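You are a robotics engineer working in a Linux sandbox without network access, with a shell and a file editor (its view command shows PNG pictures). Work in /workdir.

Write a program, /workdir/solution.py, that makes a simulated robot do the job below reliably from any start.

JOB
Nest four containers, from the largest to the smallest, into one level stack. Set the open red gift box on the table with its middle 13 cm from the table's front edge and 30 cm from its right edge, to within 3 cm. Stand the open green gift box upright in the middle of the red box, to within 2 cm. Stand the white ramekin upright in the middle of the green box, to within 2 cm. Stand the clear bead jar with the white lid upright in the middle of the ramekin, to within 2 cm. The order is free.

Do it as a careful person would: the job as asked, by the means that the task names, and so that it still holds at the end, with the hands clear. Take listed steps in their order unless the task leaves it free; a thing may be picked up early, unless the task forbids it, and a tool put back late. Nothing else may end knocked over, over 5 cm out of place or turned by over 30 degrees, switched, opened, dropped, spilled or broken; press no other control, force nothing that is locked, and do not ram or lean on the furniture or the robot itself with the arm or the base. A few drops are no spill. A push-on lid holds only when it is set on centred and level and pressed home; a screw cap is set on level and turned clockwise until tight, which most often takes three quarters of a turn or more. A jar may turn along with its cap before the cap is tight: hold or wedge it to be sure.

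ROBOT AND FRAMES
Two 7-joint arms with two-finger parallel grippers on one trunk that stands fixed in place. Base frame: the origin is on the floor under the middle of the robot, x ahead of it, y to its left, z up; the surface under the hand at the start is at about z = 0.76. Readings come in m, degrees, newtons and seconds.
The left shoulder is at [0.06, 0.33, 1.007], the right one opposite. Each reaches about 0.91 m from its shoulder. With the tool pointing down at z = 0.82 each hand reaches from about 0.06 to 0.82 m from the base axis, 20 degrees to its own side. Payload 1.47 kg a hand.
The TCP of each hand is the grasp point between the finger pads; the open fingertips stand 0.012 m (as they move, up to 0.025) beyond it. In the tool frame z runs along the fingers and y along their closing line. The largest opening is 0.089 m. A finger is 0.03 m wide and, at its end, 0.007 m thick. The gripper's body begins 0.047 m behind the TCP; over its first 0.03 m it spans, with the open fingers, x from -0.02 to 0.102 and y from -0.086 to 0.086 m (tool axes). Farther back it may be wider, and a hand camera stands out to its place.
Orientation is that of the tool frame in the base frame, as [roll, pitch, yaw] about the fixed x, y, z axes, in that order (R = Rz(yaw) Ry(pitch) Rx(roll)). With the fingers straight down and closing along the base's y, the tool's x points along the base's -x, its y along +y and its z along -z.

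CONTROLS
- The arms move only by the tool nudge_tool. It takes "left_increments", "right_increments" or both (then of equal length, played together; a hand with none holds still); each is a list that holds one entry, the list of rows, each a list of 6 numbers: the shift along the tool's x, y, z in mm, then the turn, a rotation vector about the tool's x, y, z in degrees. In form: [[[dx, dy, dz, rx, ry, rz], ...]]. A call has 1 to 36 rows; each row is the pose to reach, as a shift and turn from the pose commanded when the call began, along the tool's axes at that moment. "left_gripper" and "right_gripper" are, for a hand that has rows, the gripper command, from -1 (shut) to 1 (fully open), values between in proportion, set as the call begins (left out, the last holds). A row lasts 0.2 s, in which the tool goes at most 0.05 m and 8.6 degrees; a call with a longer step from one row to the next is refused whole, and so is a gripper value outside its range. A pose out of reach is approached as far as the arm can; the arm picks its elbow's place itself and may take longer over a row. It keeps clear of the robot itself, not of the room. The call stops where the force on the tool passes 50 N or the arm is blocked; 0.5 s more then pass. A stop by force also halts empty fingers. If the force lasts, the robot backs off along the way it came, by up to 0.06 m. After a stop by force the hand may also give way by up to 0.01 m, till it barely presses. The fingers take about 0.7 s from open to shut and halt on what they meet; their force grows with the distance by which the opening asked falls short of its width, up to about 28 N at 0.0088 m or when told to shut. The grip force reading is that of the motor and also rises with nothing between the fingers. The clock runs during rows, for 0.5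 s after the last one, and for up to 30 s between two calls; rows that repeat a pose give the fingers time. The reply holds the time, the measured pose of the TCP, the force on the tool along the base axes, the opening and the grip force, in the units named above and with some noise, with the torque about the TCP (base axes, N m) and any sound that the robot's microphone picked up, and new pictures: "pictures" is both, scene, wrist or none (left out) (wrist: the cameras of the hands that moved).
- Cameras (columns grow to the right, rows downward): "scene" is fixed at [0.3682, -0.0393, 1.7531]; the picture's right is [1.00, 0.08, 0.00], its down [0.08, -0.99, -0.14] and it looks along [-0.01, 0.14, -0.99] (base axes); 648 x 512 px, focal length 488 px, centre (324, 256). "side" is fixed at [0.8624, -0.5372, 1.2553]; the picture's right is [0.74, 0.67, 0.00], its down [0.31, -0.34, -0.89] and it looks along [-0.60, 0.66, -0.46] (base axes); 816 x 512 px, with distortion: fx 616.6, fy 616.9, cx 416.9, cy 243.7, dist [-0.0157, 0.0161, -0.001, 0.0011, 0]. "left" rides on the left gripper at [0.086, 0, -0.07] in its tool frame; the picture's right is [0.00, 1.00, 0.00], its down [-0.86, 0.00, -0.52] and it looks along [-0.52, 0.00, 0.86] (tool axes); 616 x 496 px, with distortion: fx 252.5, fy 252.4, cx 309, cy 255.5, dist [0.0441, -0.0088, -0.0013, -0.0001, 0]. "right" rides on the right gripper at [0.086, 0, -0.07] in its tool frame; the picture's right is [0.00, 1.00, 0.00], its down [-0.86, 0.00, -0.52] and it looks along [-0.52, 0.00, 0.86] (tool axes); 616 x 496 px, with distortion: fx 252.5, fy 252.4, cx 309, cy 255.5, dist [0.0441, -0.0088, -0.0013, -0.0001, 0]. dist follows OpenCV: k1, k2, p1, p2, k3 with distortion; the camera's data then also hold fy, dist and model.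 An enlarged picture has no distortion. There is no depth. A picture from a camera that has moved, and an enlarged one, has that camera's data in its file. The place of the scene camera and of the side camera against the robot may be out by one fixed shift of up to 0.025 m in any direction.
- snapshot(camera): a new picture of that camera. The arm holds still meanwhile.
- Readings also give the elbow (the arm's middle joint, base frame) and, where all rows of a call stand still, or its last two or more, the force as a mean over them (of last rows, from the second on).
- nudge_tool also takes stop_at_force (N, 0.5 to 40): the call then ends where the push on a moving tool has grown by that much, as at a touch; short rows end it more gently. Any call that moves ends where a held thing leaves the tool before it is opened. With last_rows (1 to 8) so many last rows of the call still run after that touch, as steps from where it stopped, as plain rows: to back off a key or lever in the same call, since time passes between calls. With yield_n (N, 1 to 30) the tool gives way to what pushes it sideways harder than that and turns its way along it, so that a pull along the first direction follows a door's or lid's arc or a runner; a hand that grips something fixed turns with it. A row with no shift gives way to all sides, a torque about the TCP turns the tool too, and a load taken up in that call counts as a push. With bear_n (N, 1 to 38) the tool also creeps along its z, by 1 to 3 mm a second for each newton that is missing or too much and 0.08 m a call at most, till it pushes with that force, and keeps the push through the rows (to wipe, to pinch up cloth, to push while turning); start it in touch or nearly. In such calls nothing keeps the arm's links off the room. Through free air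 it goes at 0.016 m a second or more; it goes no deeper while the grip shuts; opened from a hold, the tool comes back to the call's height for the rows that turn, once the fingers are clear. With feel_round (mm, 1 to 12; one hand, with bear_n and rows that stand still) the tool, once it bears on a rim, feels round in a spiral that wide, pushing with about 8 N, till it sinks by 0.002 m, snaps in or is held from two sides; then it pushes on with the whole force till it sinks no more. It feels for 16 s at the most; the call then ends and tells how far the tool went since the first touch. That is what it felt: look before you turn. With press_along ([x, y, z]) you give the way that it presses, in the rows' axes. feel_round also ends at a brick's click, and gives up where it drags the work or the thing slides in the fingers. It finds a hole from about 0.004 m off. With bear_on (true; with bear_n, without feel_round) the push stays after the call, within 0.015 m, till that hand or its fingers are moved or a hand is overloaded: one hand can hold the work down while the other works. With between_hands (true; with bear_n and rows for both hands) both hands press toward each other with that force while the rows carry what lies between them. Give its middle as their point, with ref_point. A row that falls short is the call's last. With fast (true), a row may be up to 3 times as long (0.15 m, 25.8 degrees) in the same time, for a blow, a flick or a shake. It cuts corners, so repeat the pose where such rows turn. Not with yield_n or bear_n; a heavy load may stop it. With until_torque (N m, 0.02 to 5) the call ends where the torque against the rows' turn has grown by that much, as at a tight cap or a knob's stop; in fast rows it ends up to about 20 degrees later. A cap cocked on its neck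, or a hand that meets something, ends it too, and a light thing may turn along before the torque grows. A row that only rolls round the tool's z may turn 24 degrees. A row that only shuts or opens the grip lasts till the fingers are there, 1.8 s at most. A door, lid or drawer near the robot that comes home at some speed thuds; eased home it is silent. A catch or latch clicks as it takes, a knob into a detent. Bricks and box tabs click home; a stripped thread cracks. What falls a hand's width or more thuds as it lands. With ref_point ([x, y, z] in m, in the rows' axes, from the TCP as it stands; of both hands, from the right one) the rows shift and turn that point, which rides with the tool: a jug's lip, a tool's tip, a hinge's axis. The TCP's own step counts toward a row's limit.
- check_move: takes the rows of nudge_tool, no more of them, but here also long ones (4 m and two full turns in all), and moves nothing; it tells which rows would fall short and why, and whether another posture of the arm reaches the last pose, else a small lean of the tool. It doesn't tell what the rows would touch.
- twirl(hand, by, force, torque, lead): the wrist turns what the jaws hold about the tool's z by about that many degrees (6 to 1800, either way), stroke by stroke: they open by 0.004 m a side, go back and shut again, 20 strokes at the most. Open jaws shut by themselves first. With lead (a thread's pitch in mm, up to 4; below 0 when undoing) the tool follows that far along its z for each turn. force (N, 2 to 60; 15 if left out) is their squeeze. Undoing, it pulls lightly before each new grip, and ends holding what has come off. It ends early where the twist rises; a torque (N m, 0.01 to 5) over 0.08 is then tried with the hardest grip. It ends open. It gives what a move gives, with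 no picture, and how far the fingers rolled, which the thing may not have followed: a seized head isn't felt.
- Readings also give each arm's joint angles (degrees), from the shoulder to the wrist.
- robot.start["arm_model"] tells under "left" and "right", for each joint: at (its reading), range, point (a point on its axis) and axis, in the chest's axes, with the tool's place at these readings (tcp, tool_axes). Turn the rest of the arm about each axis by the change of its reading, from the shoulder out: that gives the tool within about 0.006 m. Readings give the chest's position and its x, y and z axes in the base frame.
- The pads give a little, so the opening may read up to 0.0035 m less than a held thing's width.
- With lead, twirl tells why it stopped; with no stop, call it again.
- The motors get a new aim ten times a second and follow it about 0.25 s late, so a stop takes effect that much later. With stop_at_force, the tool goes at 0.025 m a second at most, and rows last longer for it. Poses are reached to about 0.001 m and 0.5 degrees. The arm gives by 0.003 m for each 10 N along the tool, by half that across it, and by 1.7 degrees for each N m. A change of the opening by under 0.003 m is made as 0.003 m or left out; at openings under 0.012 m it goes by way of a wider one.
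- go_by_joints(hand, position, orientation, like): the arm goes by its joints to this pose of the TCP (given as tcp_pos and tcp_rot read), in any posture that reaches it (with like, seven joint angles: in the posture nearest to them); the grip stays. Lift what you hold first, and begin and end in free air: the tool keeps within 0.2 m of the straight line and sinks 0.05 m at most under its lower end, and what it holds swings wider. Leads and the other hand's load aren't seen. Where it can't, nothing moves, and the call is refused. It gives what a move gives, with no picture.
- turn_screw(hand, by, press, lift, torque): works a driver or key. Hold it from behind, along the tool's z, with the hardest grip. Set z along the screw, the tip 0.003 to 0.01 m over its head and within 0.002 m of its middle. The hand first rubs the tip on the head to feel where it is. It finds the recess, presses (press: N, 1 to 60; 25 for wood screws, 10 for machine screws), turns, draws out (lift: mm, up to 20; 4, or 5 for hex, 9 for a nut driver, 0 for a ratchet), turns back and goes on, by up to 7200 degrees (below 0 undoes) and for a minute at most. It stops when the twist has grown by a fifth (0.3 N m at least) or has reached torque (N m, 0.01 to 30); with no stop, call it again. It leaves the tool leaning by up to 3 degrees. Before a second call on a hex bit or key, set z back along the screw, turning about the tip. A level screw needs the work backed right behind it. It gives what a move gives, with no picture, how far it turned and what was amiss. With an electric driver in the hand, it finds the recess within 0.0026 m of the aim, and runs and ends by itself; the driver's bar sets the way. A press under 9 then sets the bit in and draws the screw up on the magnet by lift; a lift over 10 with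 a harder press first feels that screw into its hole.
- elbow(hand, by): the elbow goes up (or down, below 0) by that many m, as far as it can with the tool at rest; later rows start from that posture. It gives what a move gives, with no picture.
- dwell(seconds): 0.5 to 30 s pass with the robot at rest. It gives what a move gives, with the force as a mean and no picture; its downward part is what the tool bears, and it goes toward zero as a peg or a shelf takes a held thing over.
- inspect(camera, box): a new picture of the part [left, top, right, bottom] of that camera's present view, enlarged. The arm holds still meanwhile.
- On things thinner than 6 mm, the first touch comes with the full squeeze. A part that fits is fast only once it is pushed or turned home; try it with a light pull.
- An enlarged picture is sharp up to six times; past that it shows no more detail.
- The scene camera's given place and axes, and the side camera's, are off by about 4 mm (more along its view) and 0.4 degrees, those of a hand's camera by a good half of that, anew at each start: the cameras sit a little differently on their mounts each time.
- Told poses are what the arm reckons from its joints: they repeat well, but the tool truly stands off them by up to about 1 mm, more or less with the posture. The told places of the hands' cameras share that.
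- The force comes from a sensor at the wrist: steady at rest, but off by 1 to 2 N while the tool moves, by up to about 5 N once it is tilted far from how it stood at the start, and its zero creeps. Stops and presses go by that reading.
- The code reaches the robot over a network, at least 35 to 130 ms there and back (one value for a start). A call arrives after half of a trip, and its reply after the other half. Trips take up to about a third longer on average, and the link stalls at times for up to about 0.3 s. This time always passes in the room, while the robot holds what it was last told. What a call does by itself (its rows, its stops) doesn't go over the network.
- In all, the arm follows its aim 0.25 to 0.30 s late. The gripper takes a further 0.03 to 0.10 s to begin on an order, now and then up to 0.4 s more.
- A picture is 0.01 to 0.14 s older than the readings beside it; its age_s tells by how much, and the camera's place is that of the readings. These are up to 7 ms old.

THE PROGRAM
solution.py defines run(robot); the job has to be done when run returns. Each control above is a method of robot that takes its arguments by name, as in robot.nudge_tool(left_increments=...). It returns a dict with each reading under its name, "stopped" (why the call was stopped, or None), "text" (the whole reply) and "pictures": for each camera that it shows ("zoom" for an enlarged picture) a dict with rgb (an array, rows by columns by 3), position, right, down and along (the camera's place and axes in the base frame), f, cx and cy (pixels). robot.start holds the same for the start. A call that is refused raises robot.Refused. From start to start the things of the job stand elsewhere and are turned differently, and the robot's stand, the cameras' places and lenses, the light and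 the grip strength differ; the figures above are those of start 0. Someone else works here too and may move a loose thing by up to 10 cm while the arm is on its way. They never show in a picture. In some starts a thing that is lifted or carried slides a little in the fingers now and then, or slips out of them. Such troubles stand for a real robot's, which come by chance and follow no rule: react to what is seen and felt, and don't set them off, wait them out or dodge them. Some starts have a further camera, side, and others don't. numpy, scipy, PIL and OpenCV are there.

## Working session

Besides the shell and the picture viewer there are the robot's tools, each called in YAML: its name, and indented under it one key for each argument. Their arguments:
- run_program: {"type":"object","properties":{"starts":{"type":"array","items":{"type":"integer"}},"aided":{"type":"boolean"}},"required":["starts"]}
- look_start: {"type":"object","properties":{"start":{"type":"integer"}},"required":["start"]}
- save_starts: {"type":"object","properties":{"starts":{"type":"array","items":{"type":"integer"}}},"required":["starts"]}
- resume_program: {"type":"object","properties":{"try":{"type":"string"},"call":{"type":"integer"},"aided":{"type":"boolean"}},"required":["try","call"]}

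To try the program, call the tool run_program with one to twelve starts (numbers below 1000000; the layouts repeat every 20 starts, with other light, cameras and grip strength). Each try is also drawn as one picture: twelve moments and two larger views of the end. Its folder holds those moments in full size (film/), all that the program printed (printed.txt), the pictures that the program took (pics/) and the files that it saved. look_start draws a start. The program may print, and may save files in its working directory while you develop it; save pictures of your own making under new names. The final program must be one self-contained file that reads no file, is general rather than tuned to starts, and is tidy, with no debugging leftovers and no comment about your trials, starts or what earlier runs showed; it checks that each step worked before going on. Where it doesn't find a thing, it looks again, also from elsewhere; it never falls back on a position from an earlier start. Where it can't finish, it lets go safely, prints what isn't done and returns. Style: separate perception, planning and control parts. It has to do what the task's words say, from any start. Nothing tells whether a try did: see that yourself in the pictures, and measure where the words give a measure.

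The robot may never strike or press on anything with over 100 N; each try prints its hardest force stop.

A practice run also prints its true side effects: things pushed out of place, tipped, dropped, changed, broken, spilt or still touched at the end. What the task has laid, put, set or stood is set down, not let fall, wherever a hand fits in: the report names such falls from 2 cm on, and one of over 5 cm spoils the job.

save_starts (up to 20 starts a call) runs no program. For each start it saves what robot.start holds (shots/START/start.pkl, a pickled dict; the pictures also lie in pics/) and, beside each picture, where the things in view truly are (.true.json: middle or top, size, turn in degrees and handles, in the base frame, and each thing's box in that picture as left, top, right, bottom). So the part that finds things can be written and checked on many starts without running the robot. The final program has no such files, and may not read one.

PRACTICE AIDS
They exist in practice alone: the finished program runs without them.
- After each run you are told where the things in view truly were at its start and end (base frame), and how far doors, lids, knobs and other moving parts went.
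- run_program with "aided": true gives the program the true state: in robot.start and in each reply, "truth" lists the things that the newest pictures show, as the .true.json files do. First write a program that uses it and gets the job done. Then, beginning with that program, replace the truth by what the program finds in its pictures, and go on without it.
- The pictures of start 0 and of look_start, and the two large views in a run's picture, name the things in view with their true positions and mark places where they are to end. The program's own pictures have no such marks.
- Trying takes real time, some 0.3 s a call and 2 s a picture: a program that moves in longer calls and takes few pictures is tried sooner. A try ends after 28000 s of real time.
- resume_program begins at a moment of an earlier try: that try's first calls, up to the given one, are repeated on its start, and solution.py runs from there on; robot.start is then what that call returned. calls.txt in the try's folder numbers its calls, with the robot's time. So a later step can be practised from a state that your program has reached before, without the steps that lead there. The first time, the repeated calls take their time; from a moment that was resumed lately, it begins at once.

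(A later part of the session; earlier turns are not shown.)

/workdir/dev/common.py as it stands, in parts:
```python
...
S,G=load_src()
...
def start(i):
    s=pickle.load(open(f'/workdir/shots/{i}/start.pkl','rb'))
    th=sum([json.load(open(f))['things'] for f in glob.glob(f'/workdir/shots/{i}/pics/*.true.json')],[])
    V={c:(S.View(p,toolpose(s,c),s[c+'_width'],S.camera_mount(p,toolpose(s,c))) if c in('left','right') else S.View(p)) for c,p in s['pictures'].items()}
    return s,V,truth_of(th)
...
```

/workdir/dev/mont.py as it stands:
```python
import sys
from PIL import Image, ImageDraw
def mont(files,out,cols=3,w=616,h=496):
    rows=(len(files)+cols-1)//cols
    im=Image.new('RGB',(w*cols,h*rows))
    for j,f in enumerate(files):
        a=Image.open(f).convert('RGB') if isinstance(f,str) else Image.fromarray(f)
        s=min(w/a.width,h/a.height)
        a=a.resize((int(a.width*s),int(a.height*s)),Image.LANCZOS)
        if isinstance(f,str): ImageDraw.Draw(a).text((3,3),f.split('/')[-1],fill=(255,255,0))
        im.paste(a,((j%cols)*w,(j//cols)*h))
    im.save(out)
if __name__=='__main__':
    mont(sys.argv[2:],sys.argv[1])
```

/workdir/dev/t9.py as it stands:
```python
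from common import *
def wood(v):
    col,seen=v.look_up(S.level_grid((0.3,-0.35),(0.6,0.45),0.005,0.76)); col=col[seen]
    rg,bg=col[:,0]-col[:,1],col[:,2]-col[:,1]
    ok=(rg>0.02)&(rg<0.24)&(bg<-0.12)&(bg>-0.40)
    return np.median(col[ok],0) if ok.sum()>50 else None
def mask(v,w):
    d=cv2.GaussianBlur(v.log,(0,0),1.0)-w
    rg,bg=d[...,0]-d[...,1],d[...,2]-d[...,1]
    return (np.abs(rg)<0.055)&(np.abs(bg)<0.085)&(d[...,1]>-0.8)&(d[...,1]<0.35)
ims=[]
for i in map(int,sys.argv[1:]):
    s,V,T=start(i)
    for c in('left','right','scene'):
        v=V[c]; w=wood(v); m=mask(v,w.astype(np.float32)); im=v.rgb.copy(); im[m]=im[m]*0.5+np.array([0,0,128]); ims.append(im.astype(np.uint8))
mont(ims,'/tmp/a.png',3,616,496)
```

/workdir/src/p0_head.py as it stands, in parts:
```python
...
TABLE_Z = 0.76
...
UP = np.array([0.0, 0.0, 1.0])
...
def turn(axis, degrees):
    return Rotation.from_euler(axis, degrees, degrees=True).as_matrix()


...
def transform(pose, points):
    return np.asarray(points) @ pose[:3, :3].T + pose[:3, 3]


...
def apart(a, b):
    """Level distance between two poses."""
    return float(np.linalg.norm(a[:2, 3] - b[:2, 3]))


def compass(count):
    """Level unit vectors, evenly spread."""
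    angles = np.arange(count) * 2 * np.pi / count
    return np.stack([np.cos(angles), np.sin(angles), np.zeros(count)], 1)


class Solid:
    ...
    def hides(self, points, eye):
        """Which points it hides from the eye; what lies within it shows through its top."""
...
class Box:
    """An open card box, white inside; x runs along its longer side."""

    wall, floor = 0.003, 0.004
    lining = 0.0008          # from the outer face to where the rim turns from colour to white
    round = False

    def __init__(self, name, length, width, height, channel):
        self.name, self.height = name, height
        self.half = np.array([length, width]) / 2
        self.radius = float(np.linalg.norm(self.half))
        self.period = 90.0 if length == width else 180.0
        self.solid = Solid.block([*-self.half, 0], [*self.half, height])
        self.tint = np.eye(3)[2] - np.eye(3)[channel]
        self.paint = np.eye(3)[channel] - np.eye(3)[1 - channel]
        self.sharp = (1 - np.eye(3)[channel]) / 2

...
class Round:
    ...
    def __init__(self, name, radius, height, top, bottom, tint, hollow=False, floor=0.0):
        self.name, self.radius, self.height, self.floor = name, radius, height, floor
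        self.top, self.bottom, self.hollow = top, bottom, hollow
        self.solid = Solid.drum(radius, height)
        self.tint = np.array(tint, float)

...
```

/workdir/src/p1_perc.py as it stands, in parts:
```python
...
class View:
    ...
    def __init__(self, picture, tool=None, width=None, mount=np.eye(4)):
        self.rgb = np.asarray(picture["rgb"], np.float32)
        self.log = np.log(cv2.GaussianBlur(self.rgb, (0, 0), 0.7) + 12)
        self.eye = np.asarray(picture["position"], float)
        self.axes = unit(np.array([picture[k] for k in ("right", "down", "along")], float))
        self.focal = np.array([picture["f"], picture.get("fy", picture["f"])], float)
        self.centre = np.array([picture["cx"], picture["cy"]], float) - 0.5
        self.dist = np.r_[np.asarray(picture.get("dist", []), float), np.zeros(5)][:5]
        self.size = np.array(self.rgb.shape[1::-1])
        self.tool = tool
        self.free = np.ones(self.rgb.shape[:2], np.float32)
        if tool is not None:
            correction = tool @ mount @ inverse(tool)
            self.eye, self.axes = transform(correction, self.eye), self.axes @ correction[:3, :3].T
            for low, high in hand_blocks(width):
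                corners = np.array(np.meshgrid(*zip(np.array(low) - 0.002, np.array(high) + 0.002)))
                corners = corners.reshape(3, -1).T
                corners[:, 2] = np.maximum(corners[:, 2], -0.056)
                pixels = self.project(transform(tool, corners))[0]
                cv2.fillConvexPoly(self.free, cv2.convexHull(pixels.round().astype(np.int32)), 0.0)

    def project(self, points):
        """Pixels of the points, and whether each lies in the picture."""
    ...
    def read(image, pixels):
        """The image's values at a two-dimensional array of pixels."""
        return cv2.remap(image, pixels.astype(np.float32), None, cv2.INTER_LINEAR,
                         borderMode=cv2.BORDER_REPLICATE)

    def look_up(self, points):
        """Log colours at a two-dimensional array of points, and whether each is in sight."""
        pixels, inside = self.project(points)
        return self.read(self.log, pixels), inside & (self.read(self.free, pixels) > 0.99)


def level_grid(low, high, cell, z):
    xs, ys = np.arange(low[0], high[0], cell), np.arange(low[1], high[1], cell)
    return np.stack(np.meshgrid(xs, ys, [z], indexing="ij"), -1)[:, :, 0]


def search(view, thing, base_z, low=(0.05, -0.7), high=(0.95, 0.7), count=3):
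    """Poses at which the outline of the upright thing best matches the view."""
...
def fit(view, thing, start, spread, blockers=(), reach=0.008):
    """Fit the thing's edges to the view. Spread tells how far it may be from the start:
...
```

View /tmp/a.png

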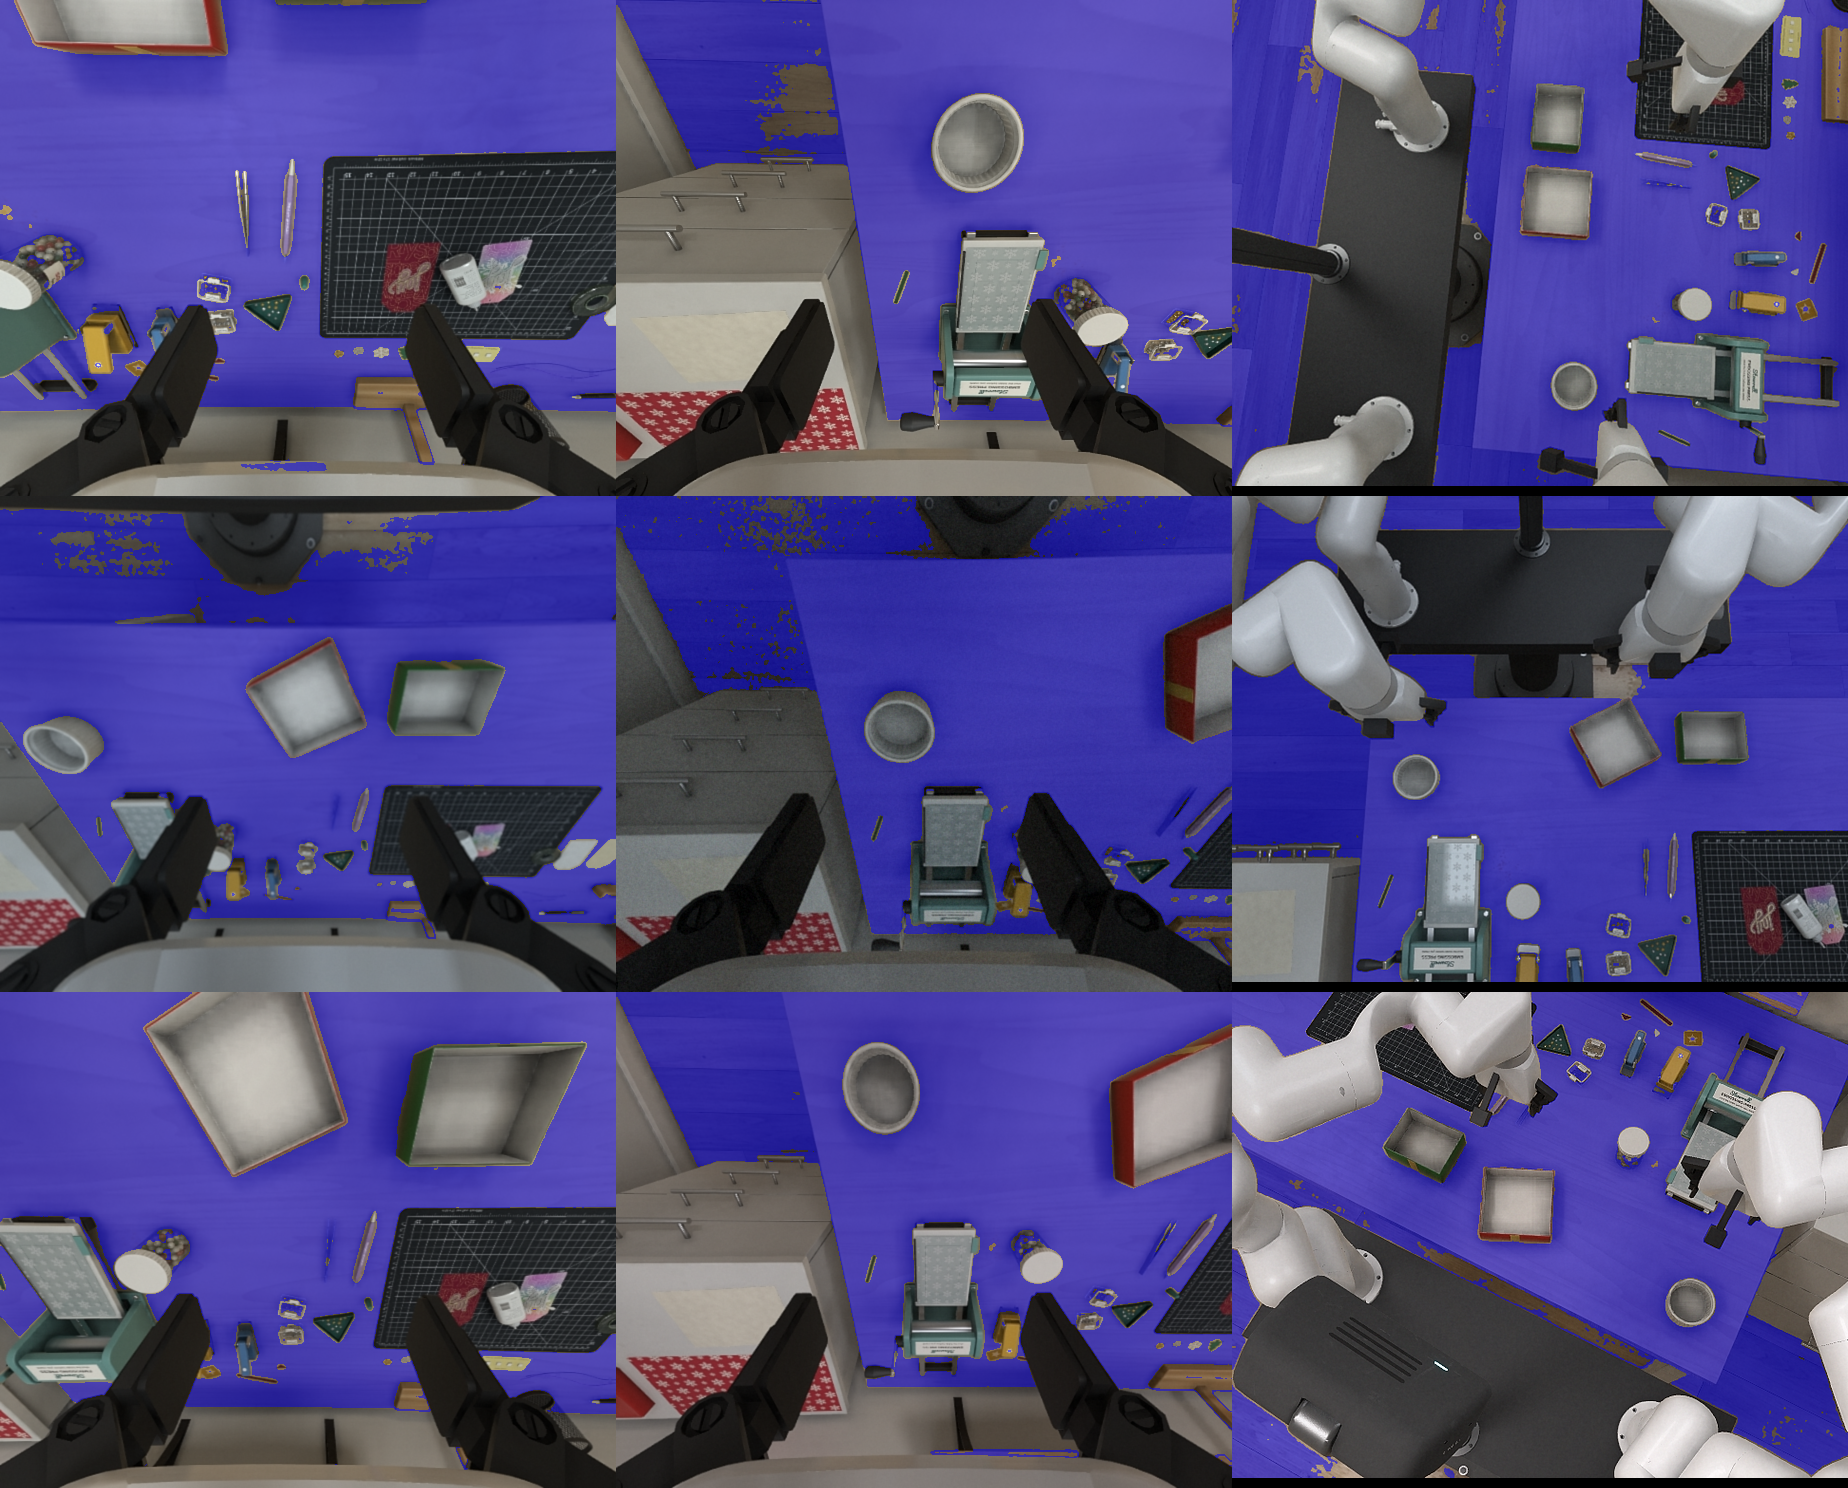

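```bash
cd /workdir/dev; cat > t10.py <<'E'
from common import *
from scipy import ndimage
exec(open('t9.py').read().split('ims=[]')[0].split('from common import *')[1])
def hull(views):
    g=S.level_grid((0.15,-0.5),(0.95,0.55),0.01,0.76); zs=np.arange(0,0.2,0.01)
    P=g.reshape(-1,1,3)+zs[:,None]*S.UP
    free=np.zeros(P.shape[:2],bool)
    for v in views:
        m=mask(v,wood(v).astype(np.float32)).astype(np.float32)*v.free
        m=cv2.erode(m,np.ones((3,3)))
        pix,ins=v.project(P); free|=ins&(v.read(m,pix)>0.9)
    H=np.where(free.any(1),zs[free.argmax(1)],0.2).reshape(g.shape[:2])
    return H
ims=[]
for i in map(int,sys.argv[1:]):
    s,V,T=start(i)
    v=V['scene']; d=[]
    for th in S.THINGS:
        fs=[S.fit(v,th,p,[.02,.02,.0005,.3,.3,10]) for p in S.search(v,th,0.76)]
        d+=[(T[th.name]-f.pose)[:3,3] for f in fs if S.apart(f.pose,T[th.name])<0.035 and f.merit>.6]
    print(np.round(d,3).tolist())
    v.eye=v.eye+np.median(d,0)
    for vs in ([V['left'],V['right']],[V['left'],V['right'],v]):
        H=hull(vs); im=cv2.applyColorMap((H/0.2*255).astype(np.uint8),cv2.COLORMAP_JET)[...,::-1]
        im=cv2.resize(np.ascontiguousarray(im),None,fx=6,fy=6,interpolation=cv2.INTER_NEAREST)
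        for th in S.THINGS: p=T[th.name]; cv2.circle(im,(int((p[1,3]+.505)*600),int((p[0,3]-.145)*600)),int(th.radius*600),(255,255,255))
        ims.append(im)
mont(ims,'/tmp/a.png',4,470,360)
E
python t10.py 0 14 17 3 10 15
```

```text
[[-0.006, -0.013, -0.0], [-0.006, -0.013, -0.0], [-0.004, -0.014, 0.0], [-0.005, -0.013, 0.0], [-0.005, -0.013, 0.0], [-0.005, -0.013, 0.0]]
[[0.008, 0.012, 0.0], [0.009, 0.013, -0.0], [0.007, 0.012, -0.0], [0.007, 0.01, 0.0], [0.007, 0.01, 0.0], [0.007, 0.01, 0.0]]
[[0.019, -0.015, 0.0], [0.02, -0.015, 0.0], [0.017, -0.016, 0.0], [0.019, -0.016, 0.0], [0.019, -0.016, 0.0], [0.019, -0.016, 0.0]]
[[0.0, -0.018, -0.0], [0.0, -0.017, -0.0], [0.001, -0.017, -0.0], [0.0, -0.016, 0.0], [0.0, -0.016, 0.0], [0.0, -0.016, 0.0]]
[[0.01, -0.01, 0.0], [0.01, -0.015, 0.0], [0.013, -0.012, 0.0], [0.013, -0.012, 0.0]]
[[-0.014, 0.017, -0.0], [-0.013, 0.017, 0.0], [-0.016, 0.017, -0.0], [-0.016, 0.016, 0.0], [-0.016, 0.016, 0.0]]
```

View /tmp/a.png

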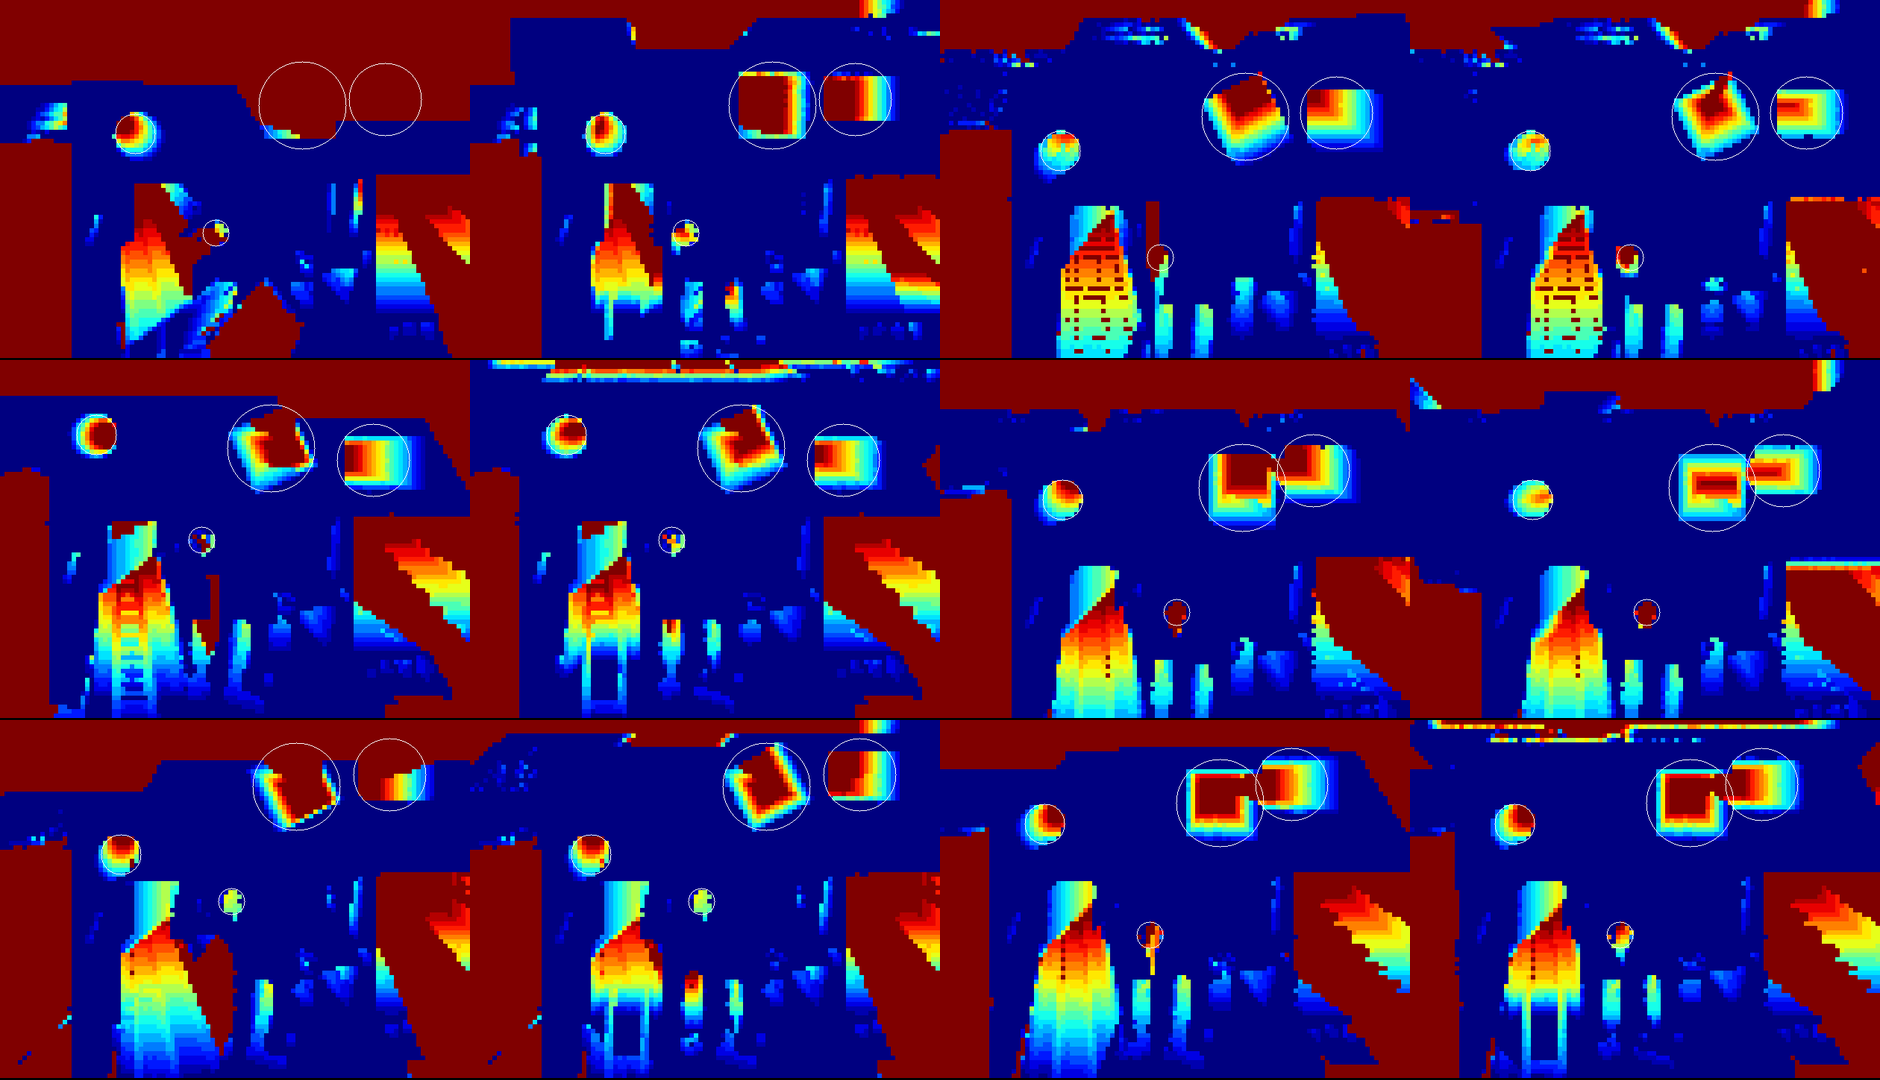

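```bash
cd /workdir; cat > src/p2_perc.py <<'E'


def wood_colour(view):
    """The log colour of the bare table top in this view, or None."""
    colour, seen = view.look_up(level_grid((0.3, -0.35), (0.6, 0.45), 0.005, TABLE_Z))
    red, blue = colour[..., 0] - colour[..., 1], colour[..., 2] - colour[..., 1]
    woody = seen & (red > 0.02) & (red < 0.24) & (blue > -0.40) & (blue < -0.12)
    return np.median(colour[woody], 0) if woody.sum() > 50 else None


def against_wood(colour, wood):
    """Redness, blueness and brightness of log colours, relative to the table top."""
    change = colour - wood
    return change[..., 0] - change[..., 1], change[..., 2] - change[..., 1], change[..., 1]


def is_wood(colour, wood):
    red, blue, bright = against_wood(colour, wood)
    return (np.abs(red) < 0.055) & (np.abs(blue) < 0.085) & (bright > -0.8) & (bright < 0.35)


def whiteness(view, thing, pose):
    """The share of the thing's top or opening that is as white as it should be."""
    reach = thing.radius if thing.round else np.r_[thing.half, 0]
    points = np.array([0.3, 0.55, 0.8])[:, None, None] * compass(16) * reach + UP * thing.height
    colour, seen = view.look_up(transform(pose, points))
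    red, blue, bright = against_wood(colour[seen], view.wood)
    white = (red < -0.05) & (red > -0.22) & (blue > 0.11) & (blue < 0.34) & (bright > thing.darkest)
    return float(white.sum() / max(seen.sum(), 8))


def table_edge(views, inward, middle, length, solids):
    """The innermost long straight line at which the wood ends, as (inward normal, offset).
    It is sought within 0.25 m and a few degrees of a line through the middle."""
    across, along = np.arange(-0.25, 0.25, 0.002), np.linspace(-length / 2, length / 2, 60)
    normals = [turn("z", angle) @ inward for angle in np.arange(-8, 8.1, 1.0)]
    hits, looks = np.zeros((2, len(normals), len(across) - 4))
    for view in views:
        for k, normal in enumerate(normals):
            points = middle + across[:, None, None] * normal + along[:, None] * np.cross(UP, normal)
            colour, seen = view.look_up(points)
            for solid in solids:
                seen &= ~solid.hides(points.reshape(-1, 3), view.eye).reshape(seen.shape)
            step = np.linalg.norm(colour[4:] - colour[:-4], axis=-1)
            seen = seen[4:] & seen[:-4]
            inner = is_wood(np.roll(colour, -2, 0)[4:], view.wood)
            hits[k] += (np.clip((step - 0.04) / 0.08, 0, 1) * inner * seen).sum(1)
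            looks[k] += seen.sum(1)
    scores = hits / np.maximum(looks, len(along))
    best = scores.max(0)
    peaks = np.flatnonzero((best == ndimage.maximum_filter1d(best, 11)) & (best > 0.5))
    if not len(peaks):
        return None
    normal = normals[scores[:, peaks[-1]].argmax()]
    return normal, float(normal @ middle + across[peaks[-1] + 2]), best
E
python - <<'E'
s=open('/workdir/src/p1_perc.py').read()
s=s.replace("""                cv2.fillConvexPoly(self.free, cv2.convexHull(pixels.round().astype(np.int32)), 0.0)
""","""                cv2.fillConvexPoly(self.free, cv2.convexHull(pixels.round().astype(np.int32)), 0.0)
        self.wood = wood_colour(self)
""")
open('/workdir/src/p1_perc.py','w').write(s)
s=open('/workdir/src/p0_head.py').read()
s=s.replace("""    round = False

    def __init__(self, name, length""","""    round = False
    darkest = -0.9           # log brightness of its white parts against the table top

    def __init__(self, name, length""")
s=s.replace("""        self.top, self.bottom, self.hollow = top, bottom, hollow
""","""        self.top, self.bottom, self.hollow = top, bottom, hollow
        self.darkest = -0.9 if hollow else 0.0
""")
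open('/workdir/src/p0_head.py','w').write(s)
E
cd dev; cat > t11.py <<'E'
from common import *
res={t.name:([],[]) for t in S.THINGS}
for i in range(20):
    s,V,T=start(i)
    for c in ('left','right','scene'):
        v=V[c]
        for th in S.THINGS:
            for p in S.search(v,th,0.76,count=4):
                f=S.fit(v,th,p,[.02,.02,.002,.3,.3,10]); good=S.apart(f.pose,T[th.name])<(0.035 if c=='scene' else .012)
                res[th.name][0 if good else 1].append((round(f.merit,2),round(f.support,2),round(f.shown,2),round(f.colour,2),round(S.whiteness(v,th,f.pose),2),i,c,round(S.apart(f.pose,T[th.name]),3)))
pickle.dump(res,open('/tmp/res.pkl','wb'))
for n,(g,b) in res.items():
    print(n,len(g)); print(' worst good',sorted(g)[:7]); print(' low colour',sorted(g,key=lambda x:x[3])[:3]);print(' low white',sorted(g,key=lambda x:x[4])[:3]); print(' best bad',sorted([x for x in b if x[4]>0.7 and x[3]>0.0],reverse=True)[:8])
E
time python t11.py
```

```text
red box 66
 worst good [(np.float64(0.66), 0.86, np.float64(0.35), 0.78, 0.62, 14, 'right', 0.002), (np.float64(0.74), 1.0, np.float64(0.33), 0.75, 0.38, 0, 'left', 0.0), (np.float64(0.77), 0.89, np.float64(0.44), 0.76, 1.0, 5, 'right', 0.001), (np.float64(0.77), 0.89, np.float64(0.44), 0.76, 1.0, 5, 'right', 0.001), (np.float64(0.77), 0.89, np.float64(0.44), 0.76, 1.0, 5, 'right', 0.001), (np.float64(0.77), 0.89, np.float64(0.44), 0.76, 1.0, 5, 'right', 0.001), (np.float64(0.78), 1.0, np.float64(0.37), 0.63, 1.0, 15, 'right', 0.001)]
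 low colour [(0.84, 0.84, np.float64(1.0), 0.18, 1.0, 13, 'scene', 0.008), (1.0, 1.0, np.float64(1.0), 0.19, 1.0, 5, 'left', 0.002), (0.95, 0.95, np.float64(0.74), 0.19, 1.0, 10, 'left', 0.0)]
 low white [(np.float64(0.74), 1.0, np.float64(0.33), 0.75, 0.38, 0, 'left', 0.0), (np.float64(0.66), 0.86, np.float64(0.35), 0.78, 0.62, 14, 'right', 0.002), (0.79, 0.79, np.float64(1.0), 0.22, 1.0, 0, 'scene', 0.014)]
 best bad [(0.5, 0.5, np.float64(1.0), 0.02, 0.81, 12, 'left', 0.181), (0.48, 0.48, np.float64(0.7), 0.05, 0.87, 15, 'left', 0.175), (np.float64(0.47), 0.51, np.float64(0.51), 0.04, 1.0, 10, 'left', 0.216), (0.46, 0.46, np.float64(1.0), 0.08, 0.83, 1, 'scene', 0.201), (0.44, 0.44, np.float64(0.69), 0.05, 1.0, 11, 'scene', 0.588), (0.4, 0.4, np.float64(1.0), 0.03, 0.9, 3, 'scene', 0.19), (0.4, 0.4, np.float64(1.0), 0.02, 0.83, 3, 'scene', 0.184), (0.39, 0.39, np.float64(1.0), 0.01, 0.83, 4, 'left', 0.169)]
green box 38
 worst good [(0.39, 0.39, np.float64(1.0), 0.07, 1.0, 6, 'scene', 0.005), (0.41, 0.41, np.float64(1.0), 0.03, 1.0, 13, 'scene', 0.009), (0.41, 0.41, np.float64(1.0), 0.06, 1.0, 5, 'scene', 0.017), (0.42, 0.42, np.float64(1.0), 0.04, 1.0, 10, 'scene', 0.013), (0.46, 0.46, np.float64(1.0), 0.05, 0.81, 12, 'scene', 0.017), (0.54, 0.54, np.float64(1.0), 0.04, 1.0, 2, 'scene', 0.011), (0.54, 0.54, np.float64(1.0), 0.08, 1.0, 19, 'scene', 0.006)]
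 low colour [(0.89, 0.89, np.float64(1.0), 0.03, 1.0, 2, 'left', 0.001), (0.41, 0.41, np.float64(1.0), 0.03, 1.0, 13, 'scene', 0.009), (0.72, 0.72, np.float64(1.0), 0.03, 1.0, 18, 'left', 0.001)]
 low white [(0.46, 0.46, np.float64(1.0), 0.05, 0.81, 12, 'scene', 0.017), (0.74, 0.74, np.float64(1.0), 0.1, 0.98, 7, 'left', 0.002), (0.74, 0.74, np.float64(1.0), 0.04, 1.0, 0, 'scene', 0.014)]
 best bad []
ramekin 50
 worst good [(0.58, 0.58, np.float64(1.0), 0.16, 0.71, 12, 'scene', 0.014), (0.75, 0.75, np.float64(1.0), 0.2, 1.0, 13, 'scene', 0.007), (np.float64(0.75), 1.0, np.float64(0.34), 0.26, 1.0, 18, 'right', 0.001), (0.78, 0.78, np.float64(1.0), 0.15, 0.88, 5, 'scene', 0.015), (np.float64(0.78), 1.0, np.float64(0.37), 0.18, 1.0, 2, 'right', 0.002), (0.79, 0.79, np.float64(1.0), 0.16, 1.0, 15, 'scene', 0.023), (np.float64(0.82), 1.0, np.float64(0.41), 0.15, 0.25, 3, 'left', 0.004)]
 low colour [(np.float64(0.84), 1.0, np.float64(0.43), 0.14, 0.38, 5, 'left', 0.003), (0.88, 0.88, np.float64(1.0), 0.14, 0.94, 19, 'scene', 0.013), (np.float64(0.82), 1.0, np.float64(0.41), 0.15, 0.25, 3, 'left', 0.004)]
 low white [(np.float64(0.82), 1.0, np.float64(0.41), 0.15, 0.25, 3, 'left', 0.004), (np.float64(0.84), 1.0, np.float64(0.43), 0.14, 0.38, 5, 'left', 0.003), (0.58, 0.58, np.float64(1.0), 0.16, 0.71, 12, 'scene', 0.014)]
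 best bad [(0.54, 0.54, np.float64(1.0), 0.07, 1.0, 18, 'scene', 0.539), (0.46, 0.46, np.float64(1.0), 0.13, 0.71, 5, 'scene', 0.43), (0.45, 0.45, np.float64(1.0), 0.07, 1.0, 5, 'left', 0.168), (np.float64(0.44), 0.45, np.float64(0.59), 0.15, 1.0, 14, 'left', 0.185), (0.44, 0.44, np.float64(1.0), 0.07, 1.0, 17, 'scene', 0.614), (0.43, 0.43, np.float64(1.0), 0.11, 1.0, 8, 'left', 0.205), (0.43, 0.43, np.float64(1.0), 0.09, 0.94, 2, 'left', 0.194), (0.41, 0.41, np.float64(1.0), 0.12, 0.98, 15, 'left', 0.187)]
bead jar 99
 worst good [(0.54, 0.54, np.float64(1.0), 0.35, 0.96, 4, 'left', 0.008), (0.6, 0.6, np.float64(1.0), 0.43, 1.0, 2, 'scene', 0.005), (0.6, 0.6, np.float64(1.0), 0.43, 1.0, 2, 'scene', 0.005), (0.6, 0.6, np.float64(1.0), 0.43, 1.0, 2, 'scene', 0.005), (0.62, 0.62, np.float64(1.0), 0.42, 1.0, 5, 'scene', 0.021), (0.67, 0.67, np.float64(1.0), 0.48, 1.0, 7, 'scene', 0.014), (0.67, 0.67, np.float64(1.0), 0.48, 1.0, 7, 'scene', 0.014)]
 low colour [(np.float64(0.91), 1.0, np.float64(0.5), 0.33, 1.0, 0, 'left', 0.003), (np.float64(0.68), 0.77, np.float64(0.47), 0.33, 0.94, 9, 'right', 0.012), (0.96, 0.96, np.float64(1.0), 0.34, 1.0, 7, 'right', 0.001)]
 low white [(np.float64(0.68), 0.77, np.float64(0.47), 0.33, 0.94, 9, 'right', 0.012), (0.54, 0.54, np.float64(1.0), 0.35, 0.96, 4, 'left', 0.008), (np.float64(0.91), 1.0, np.float64(0.5), 0.33, 1.0, 0, 'left', 0.003)]
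 best bad [(0.7, 0.7, np.float64(0.71), 0.29, 0.82, 16, 'scene', 0.235), (0.69, 0.69, np.float64(1.0), 0.25, 0.77, 16, 'right', 0.258), (0.67, 0.67, np.float64(1.0), 0.22, 0.77, 16, 'right', 0.315), (0.65, 0.65, np.float64(1.0), 0.25, 0.77, 6, 'left', 0.29), (0.65, 0.65, np.float64(0.76), 0.29, 0.78, 2, 'left', 0.402), (0.63, 0.63, np.float64(1.0), 0.23, 0.77, 19, 'right', 0.278), (0.6, 0.6, np.float64(1.0), 0.27, 0.79, 19, 'right', 0.232), (0.59, 0.59, np.float64(1.0), 0.24, 0.77, 13, 'left', 0.328)]
real	1m7.281s
user	1m4.615s
sys	0m3.549s
```

```bash
cd /workdir/dev; cat > t12.py <<'E'
from common import *
import matplotlib
E
python -c "import matplotlib" 2>&1; cat > t12.py <<'E'
from common import *
from scipy import ndimage
for i in range(19):
    s,V,T=start(i)
    th=sum([json.load(open(f))['things'] for f in glob.glob(f'/workdir/shots/{i}/pics/*.true.json')],[])
    st=[t for t in th if t['name']=='table front strip'][0]['top']; c=np.array([st[0]-.135,st[1]-.9])
    sol=[t.solid.at(T[t.name],0.008) for t in S.THINGS]; line=f'{i:2d}'
    t0=time.time()
    for k,(inw,mid,L) in enumerate((((1,0,0),(0.22,0.05,0.76),0.7),((0,1,0),(c[0]+0.16,-0.4,0.76),0.28))):
        r=S.table_edge([V['left'],V['right']],np.array(inw,float),np.array(mid),L,sol)
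        if r is None: line+=' | none'; continue
        b=r[2]; off=mid[k]+np.arange(-0.25,0.25,0.002)[2:-2]
        line+=f' | err {r[1]-c[k]:+.3f} n {r[0][:2].round(2)} true {b[np.abs(off-c[k])<0.01].max():.2f} inner {b[off>c[k]+0.012].max():.2f}'
    print(line,round(time.time()-t0,1))
E
python t12.py
```

```text
Traceback (most recent call last):
  File "<string>", line 1, in <module>
    import matplotlib
ModuleNotFoundError: No module named 'matplotlib'
 0 | none | err +0.011 n [0.02 1.  ] true 0.78 inner 0.34 1.6
 1 | err +0.001 n [1.   0.02] true 0.92 inner 0.42 | none 1.1
 2 | none | err +0.026 n [0.05 1.  ] true 0.52 inner 0.30 1.1
 3 | err +0.049 n [1.   0.02] true 1.00 inner 0.51 | err +0.004 n [0. 1.] true 1.00 inner 0.35 1.0
 4 | err +0.042 n [1. 0.] true 0.90 inner 0.50 | err +0.006 n [0. 1.] true 1.00 inner 0.41 0.9
 5 | none | err +0.004 n [0. 1.] true 0.88 inner 0.33 0.9
 6 | none | err +0.004 n [0. 1.] true 0.92 inner 0.38 1.0
 7 | none | err +0.004 n [0. 1.] true 1.00 inner 0.35 0.9
 8 | err +0.243 n [1.   0.07] true 0.21 inner 0.64 | err +0.006 n [0.02 1.  ] true 0.93 inner 0.36 1.0
 9 | none | none 1.0
10 | none | err +0.021 n [0.05 1.  ] true 0.70 inner 0.37 0.9
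11 | none | err +0.004 n [0. 1.] true 1.00 inner 0.37 0.9
12 | none | err +0.004 n [0. 1.] true 0.97 inner 0.32 0.9
13 | err +0.245 n [1.   0.07] true 0.00 inner 0.53 | err +0.004 n [0. 1.] true 0.83 inner 0.35 0.9
14 | err +0.002 n [1. 0.] true 1.00 inner 0.55 | err +0.004 n [0. 1.] true 1.00 inner 0.45 0.9
15 | none | err +0.006 n [0. 1.] true 0.88 inner 0.36 0.9
16 | none | err +0.002 n [0. 1.] true 1.00 inner 0.35 1.3
17 | none | err +0.004 n [0. 1.] true 0.98 inner 0.35 0.9
18 | none | none 0.9
```

```bash
cd /workdir/dev; python - <<'E'
import pickle,numpy as np
for i in (0,3,7,14):
    s=pickle.load(open(f'/workdir/shots/{i}/start.pkl','rb'))
    print(i,s['chest position'],s['chest axes'])
print(s.keys())
import json
print(json.dumps(s['arm_model']['left'])[:1800])
print(s['left_tcp_pos'],s['left_elbow'])
E
sed -n 2,3p ../runs/002_start0/printed.txt | cut -c1-900
```

```text
0 [-0.0, 0.0001, 1.0071] [[1.0, -0.0002, 0.0], [0.0002, 1.0, 0.0], [0.0, 0.0, 1.0]]
3 [-0.0001, -0.0001, 1.0069] [[1.0, -0.0002, 0.0], [0.0002, 1.0, 0.0], [0.0, 0.0, 1.0]]
7 [-0.0, -0.0001, 1.0071] [[1.0, -0.0002, 0.0], [0.0002, 1.0, 0.0], [0.0, 0.0, 1.0]]
14 [-0.0002, 0.0001, 1.0069] [[1.0, -0.0002, 0.0], [0.0002, 1.0, 0.0], [0.0, 0.0, 1.0]]
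dict_keys(['stopped', 'text', 'time', 'left_tcp_pos', 'left_tcp_rot', 'left_wrist_force', 'left_wrist_torque', 'left_width', 'left_grip_force', 'left_joint angles', 'left_elbow', 'right_tcp_pos', 'right_tcp_rot', 'right_wrist_force', 'right_wrist_torque', 'right_width', 'right_grip_force', 'right_joint angles', 'right_elbow', 'chest position', 'chest axes', 'pictures', 'arm_model'])
{"at": [52.85, -30.98, -17.98, 122.35, -9.14, 87.37, -142.34], "range": [[-175.0, 175.0], [-116.0, 118.0], [-175.0, 175.0], [-3.0, 181.0], [-175.0, 175.0], [-95.0, 178.0], [-175.0, 175.0]], "point": [[0.06, 0.33, 0.0], [0.06, 0.33, 0.0], [-0.0311, 0.4502, 0.2512], [0.0077, 0.4259, 0.2769], [0.2886, 0.2242, 0.3379], [0.2886, 0.2242, 0.3379], [0.3488, 0.1776, 0.2409]], "axis": [[0.0, 0.0, -1.0], [0.7971, 0.6039, 0.0], [0.3108, -0.4102, -0.8574], [0.5983, 0.7854, -0.1589], [-0.7902, 0.6111, 0.0452], [0.6118, 0.7911, -0.0002], [-0.0004, 0.0006, 1.0]], "slides": [false, false, false, false, false, false, false], "tcp": [0.3489, 0.1775, 0.0911], "tool_axes": [[-1.0, 0.001, -0.0004], [0.001, 1.0, -0.0006], [0.0004, -0.0006, -1.0]]}
[0.349, 0.1775, 1.098] [0.0081, 0.426, 1.2839]
{'stopped': None, 'text': 'right hand would fall short: row 2 (row 2: the arm is stretched; short by 0.053 m and 0.0 degrees; no clear posture reaches the last pose from here; it does with the tool turned by [21.0, -21.0, 0.0] degrees about the base axes)', 'right hand would fall short': 'row 2 (row 2: the arm is stretched; short by 0.053 m and 0.0 degrees; no clear posture reaches the last pose from here; it does with the tool turned by [21.0, -21.0, 0.0] degrees about the base axes)', 'truth': [{'name': 'gift box', 'centre': [0.38, 0.17, 0.781], 'size': [0.141, 0.141, 0.042], 'yaw': -90.0, 'tilt': 0, 'foot_top_z': [0.76, 0.802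]}, {'name': 'table front strip', 'top': [0.385, 0.55, 0.76], 'size': [1.6, 0.24], 'yaw': -90.0}, {'name': 'gift box', 'centre': [0.367, 0.355, 0.786], 'size': [0.131, 0.101, 0.052], 'yaw': -90.0, 'tilt': 0, 'foot_top_z': [0.76, 0.812]}, {'name': 'gift box', 'top'
{'stopped': None, 'text': 'left hand would fall short: row 2, 3 (row 2: joint 7 at its end (1 is at the shoulder); short by 0.016 m and 6.0 degrees; another posture of the arm reaches the last pose)', 'left hand would fall short': 'row 2, 3 (row 2: joint 7 at its end (1 is at the shoulder); short by 0.016 m and 6.0 degrees; another posture of the arm reaches the last pose)', 'truth': [{'name': 'gift box', 'centre': [0.38, 0.17, 0.781], 'size': [0.141, 0.141, 0.042], 'yaw': -90.0, 'tilt': 0, 'foot_top_z': [0.76, 0.802]}, {'name': 'table front strip', 'top': [0.385, 0.55, 0.76], 'size': [1.6, 0.24], 'yaw': -90.0}, {'name': 'gift box', 'centre': [0.367, 0.355, 0.786], 'size': [0.131, 0.101, 0.052], 'yaw': -90.0, 'tilt': 0, 'foot_top_z': [0.76, 0.812]}, {'name': 'gift box', 'top': [0.38, 0.17, 0.764], 'size': [0.134, 0.134], 'yaw': -90.0}, {'name': 'ramekin', 'centre': [0.444, -0.203, 0.783]
```

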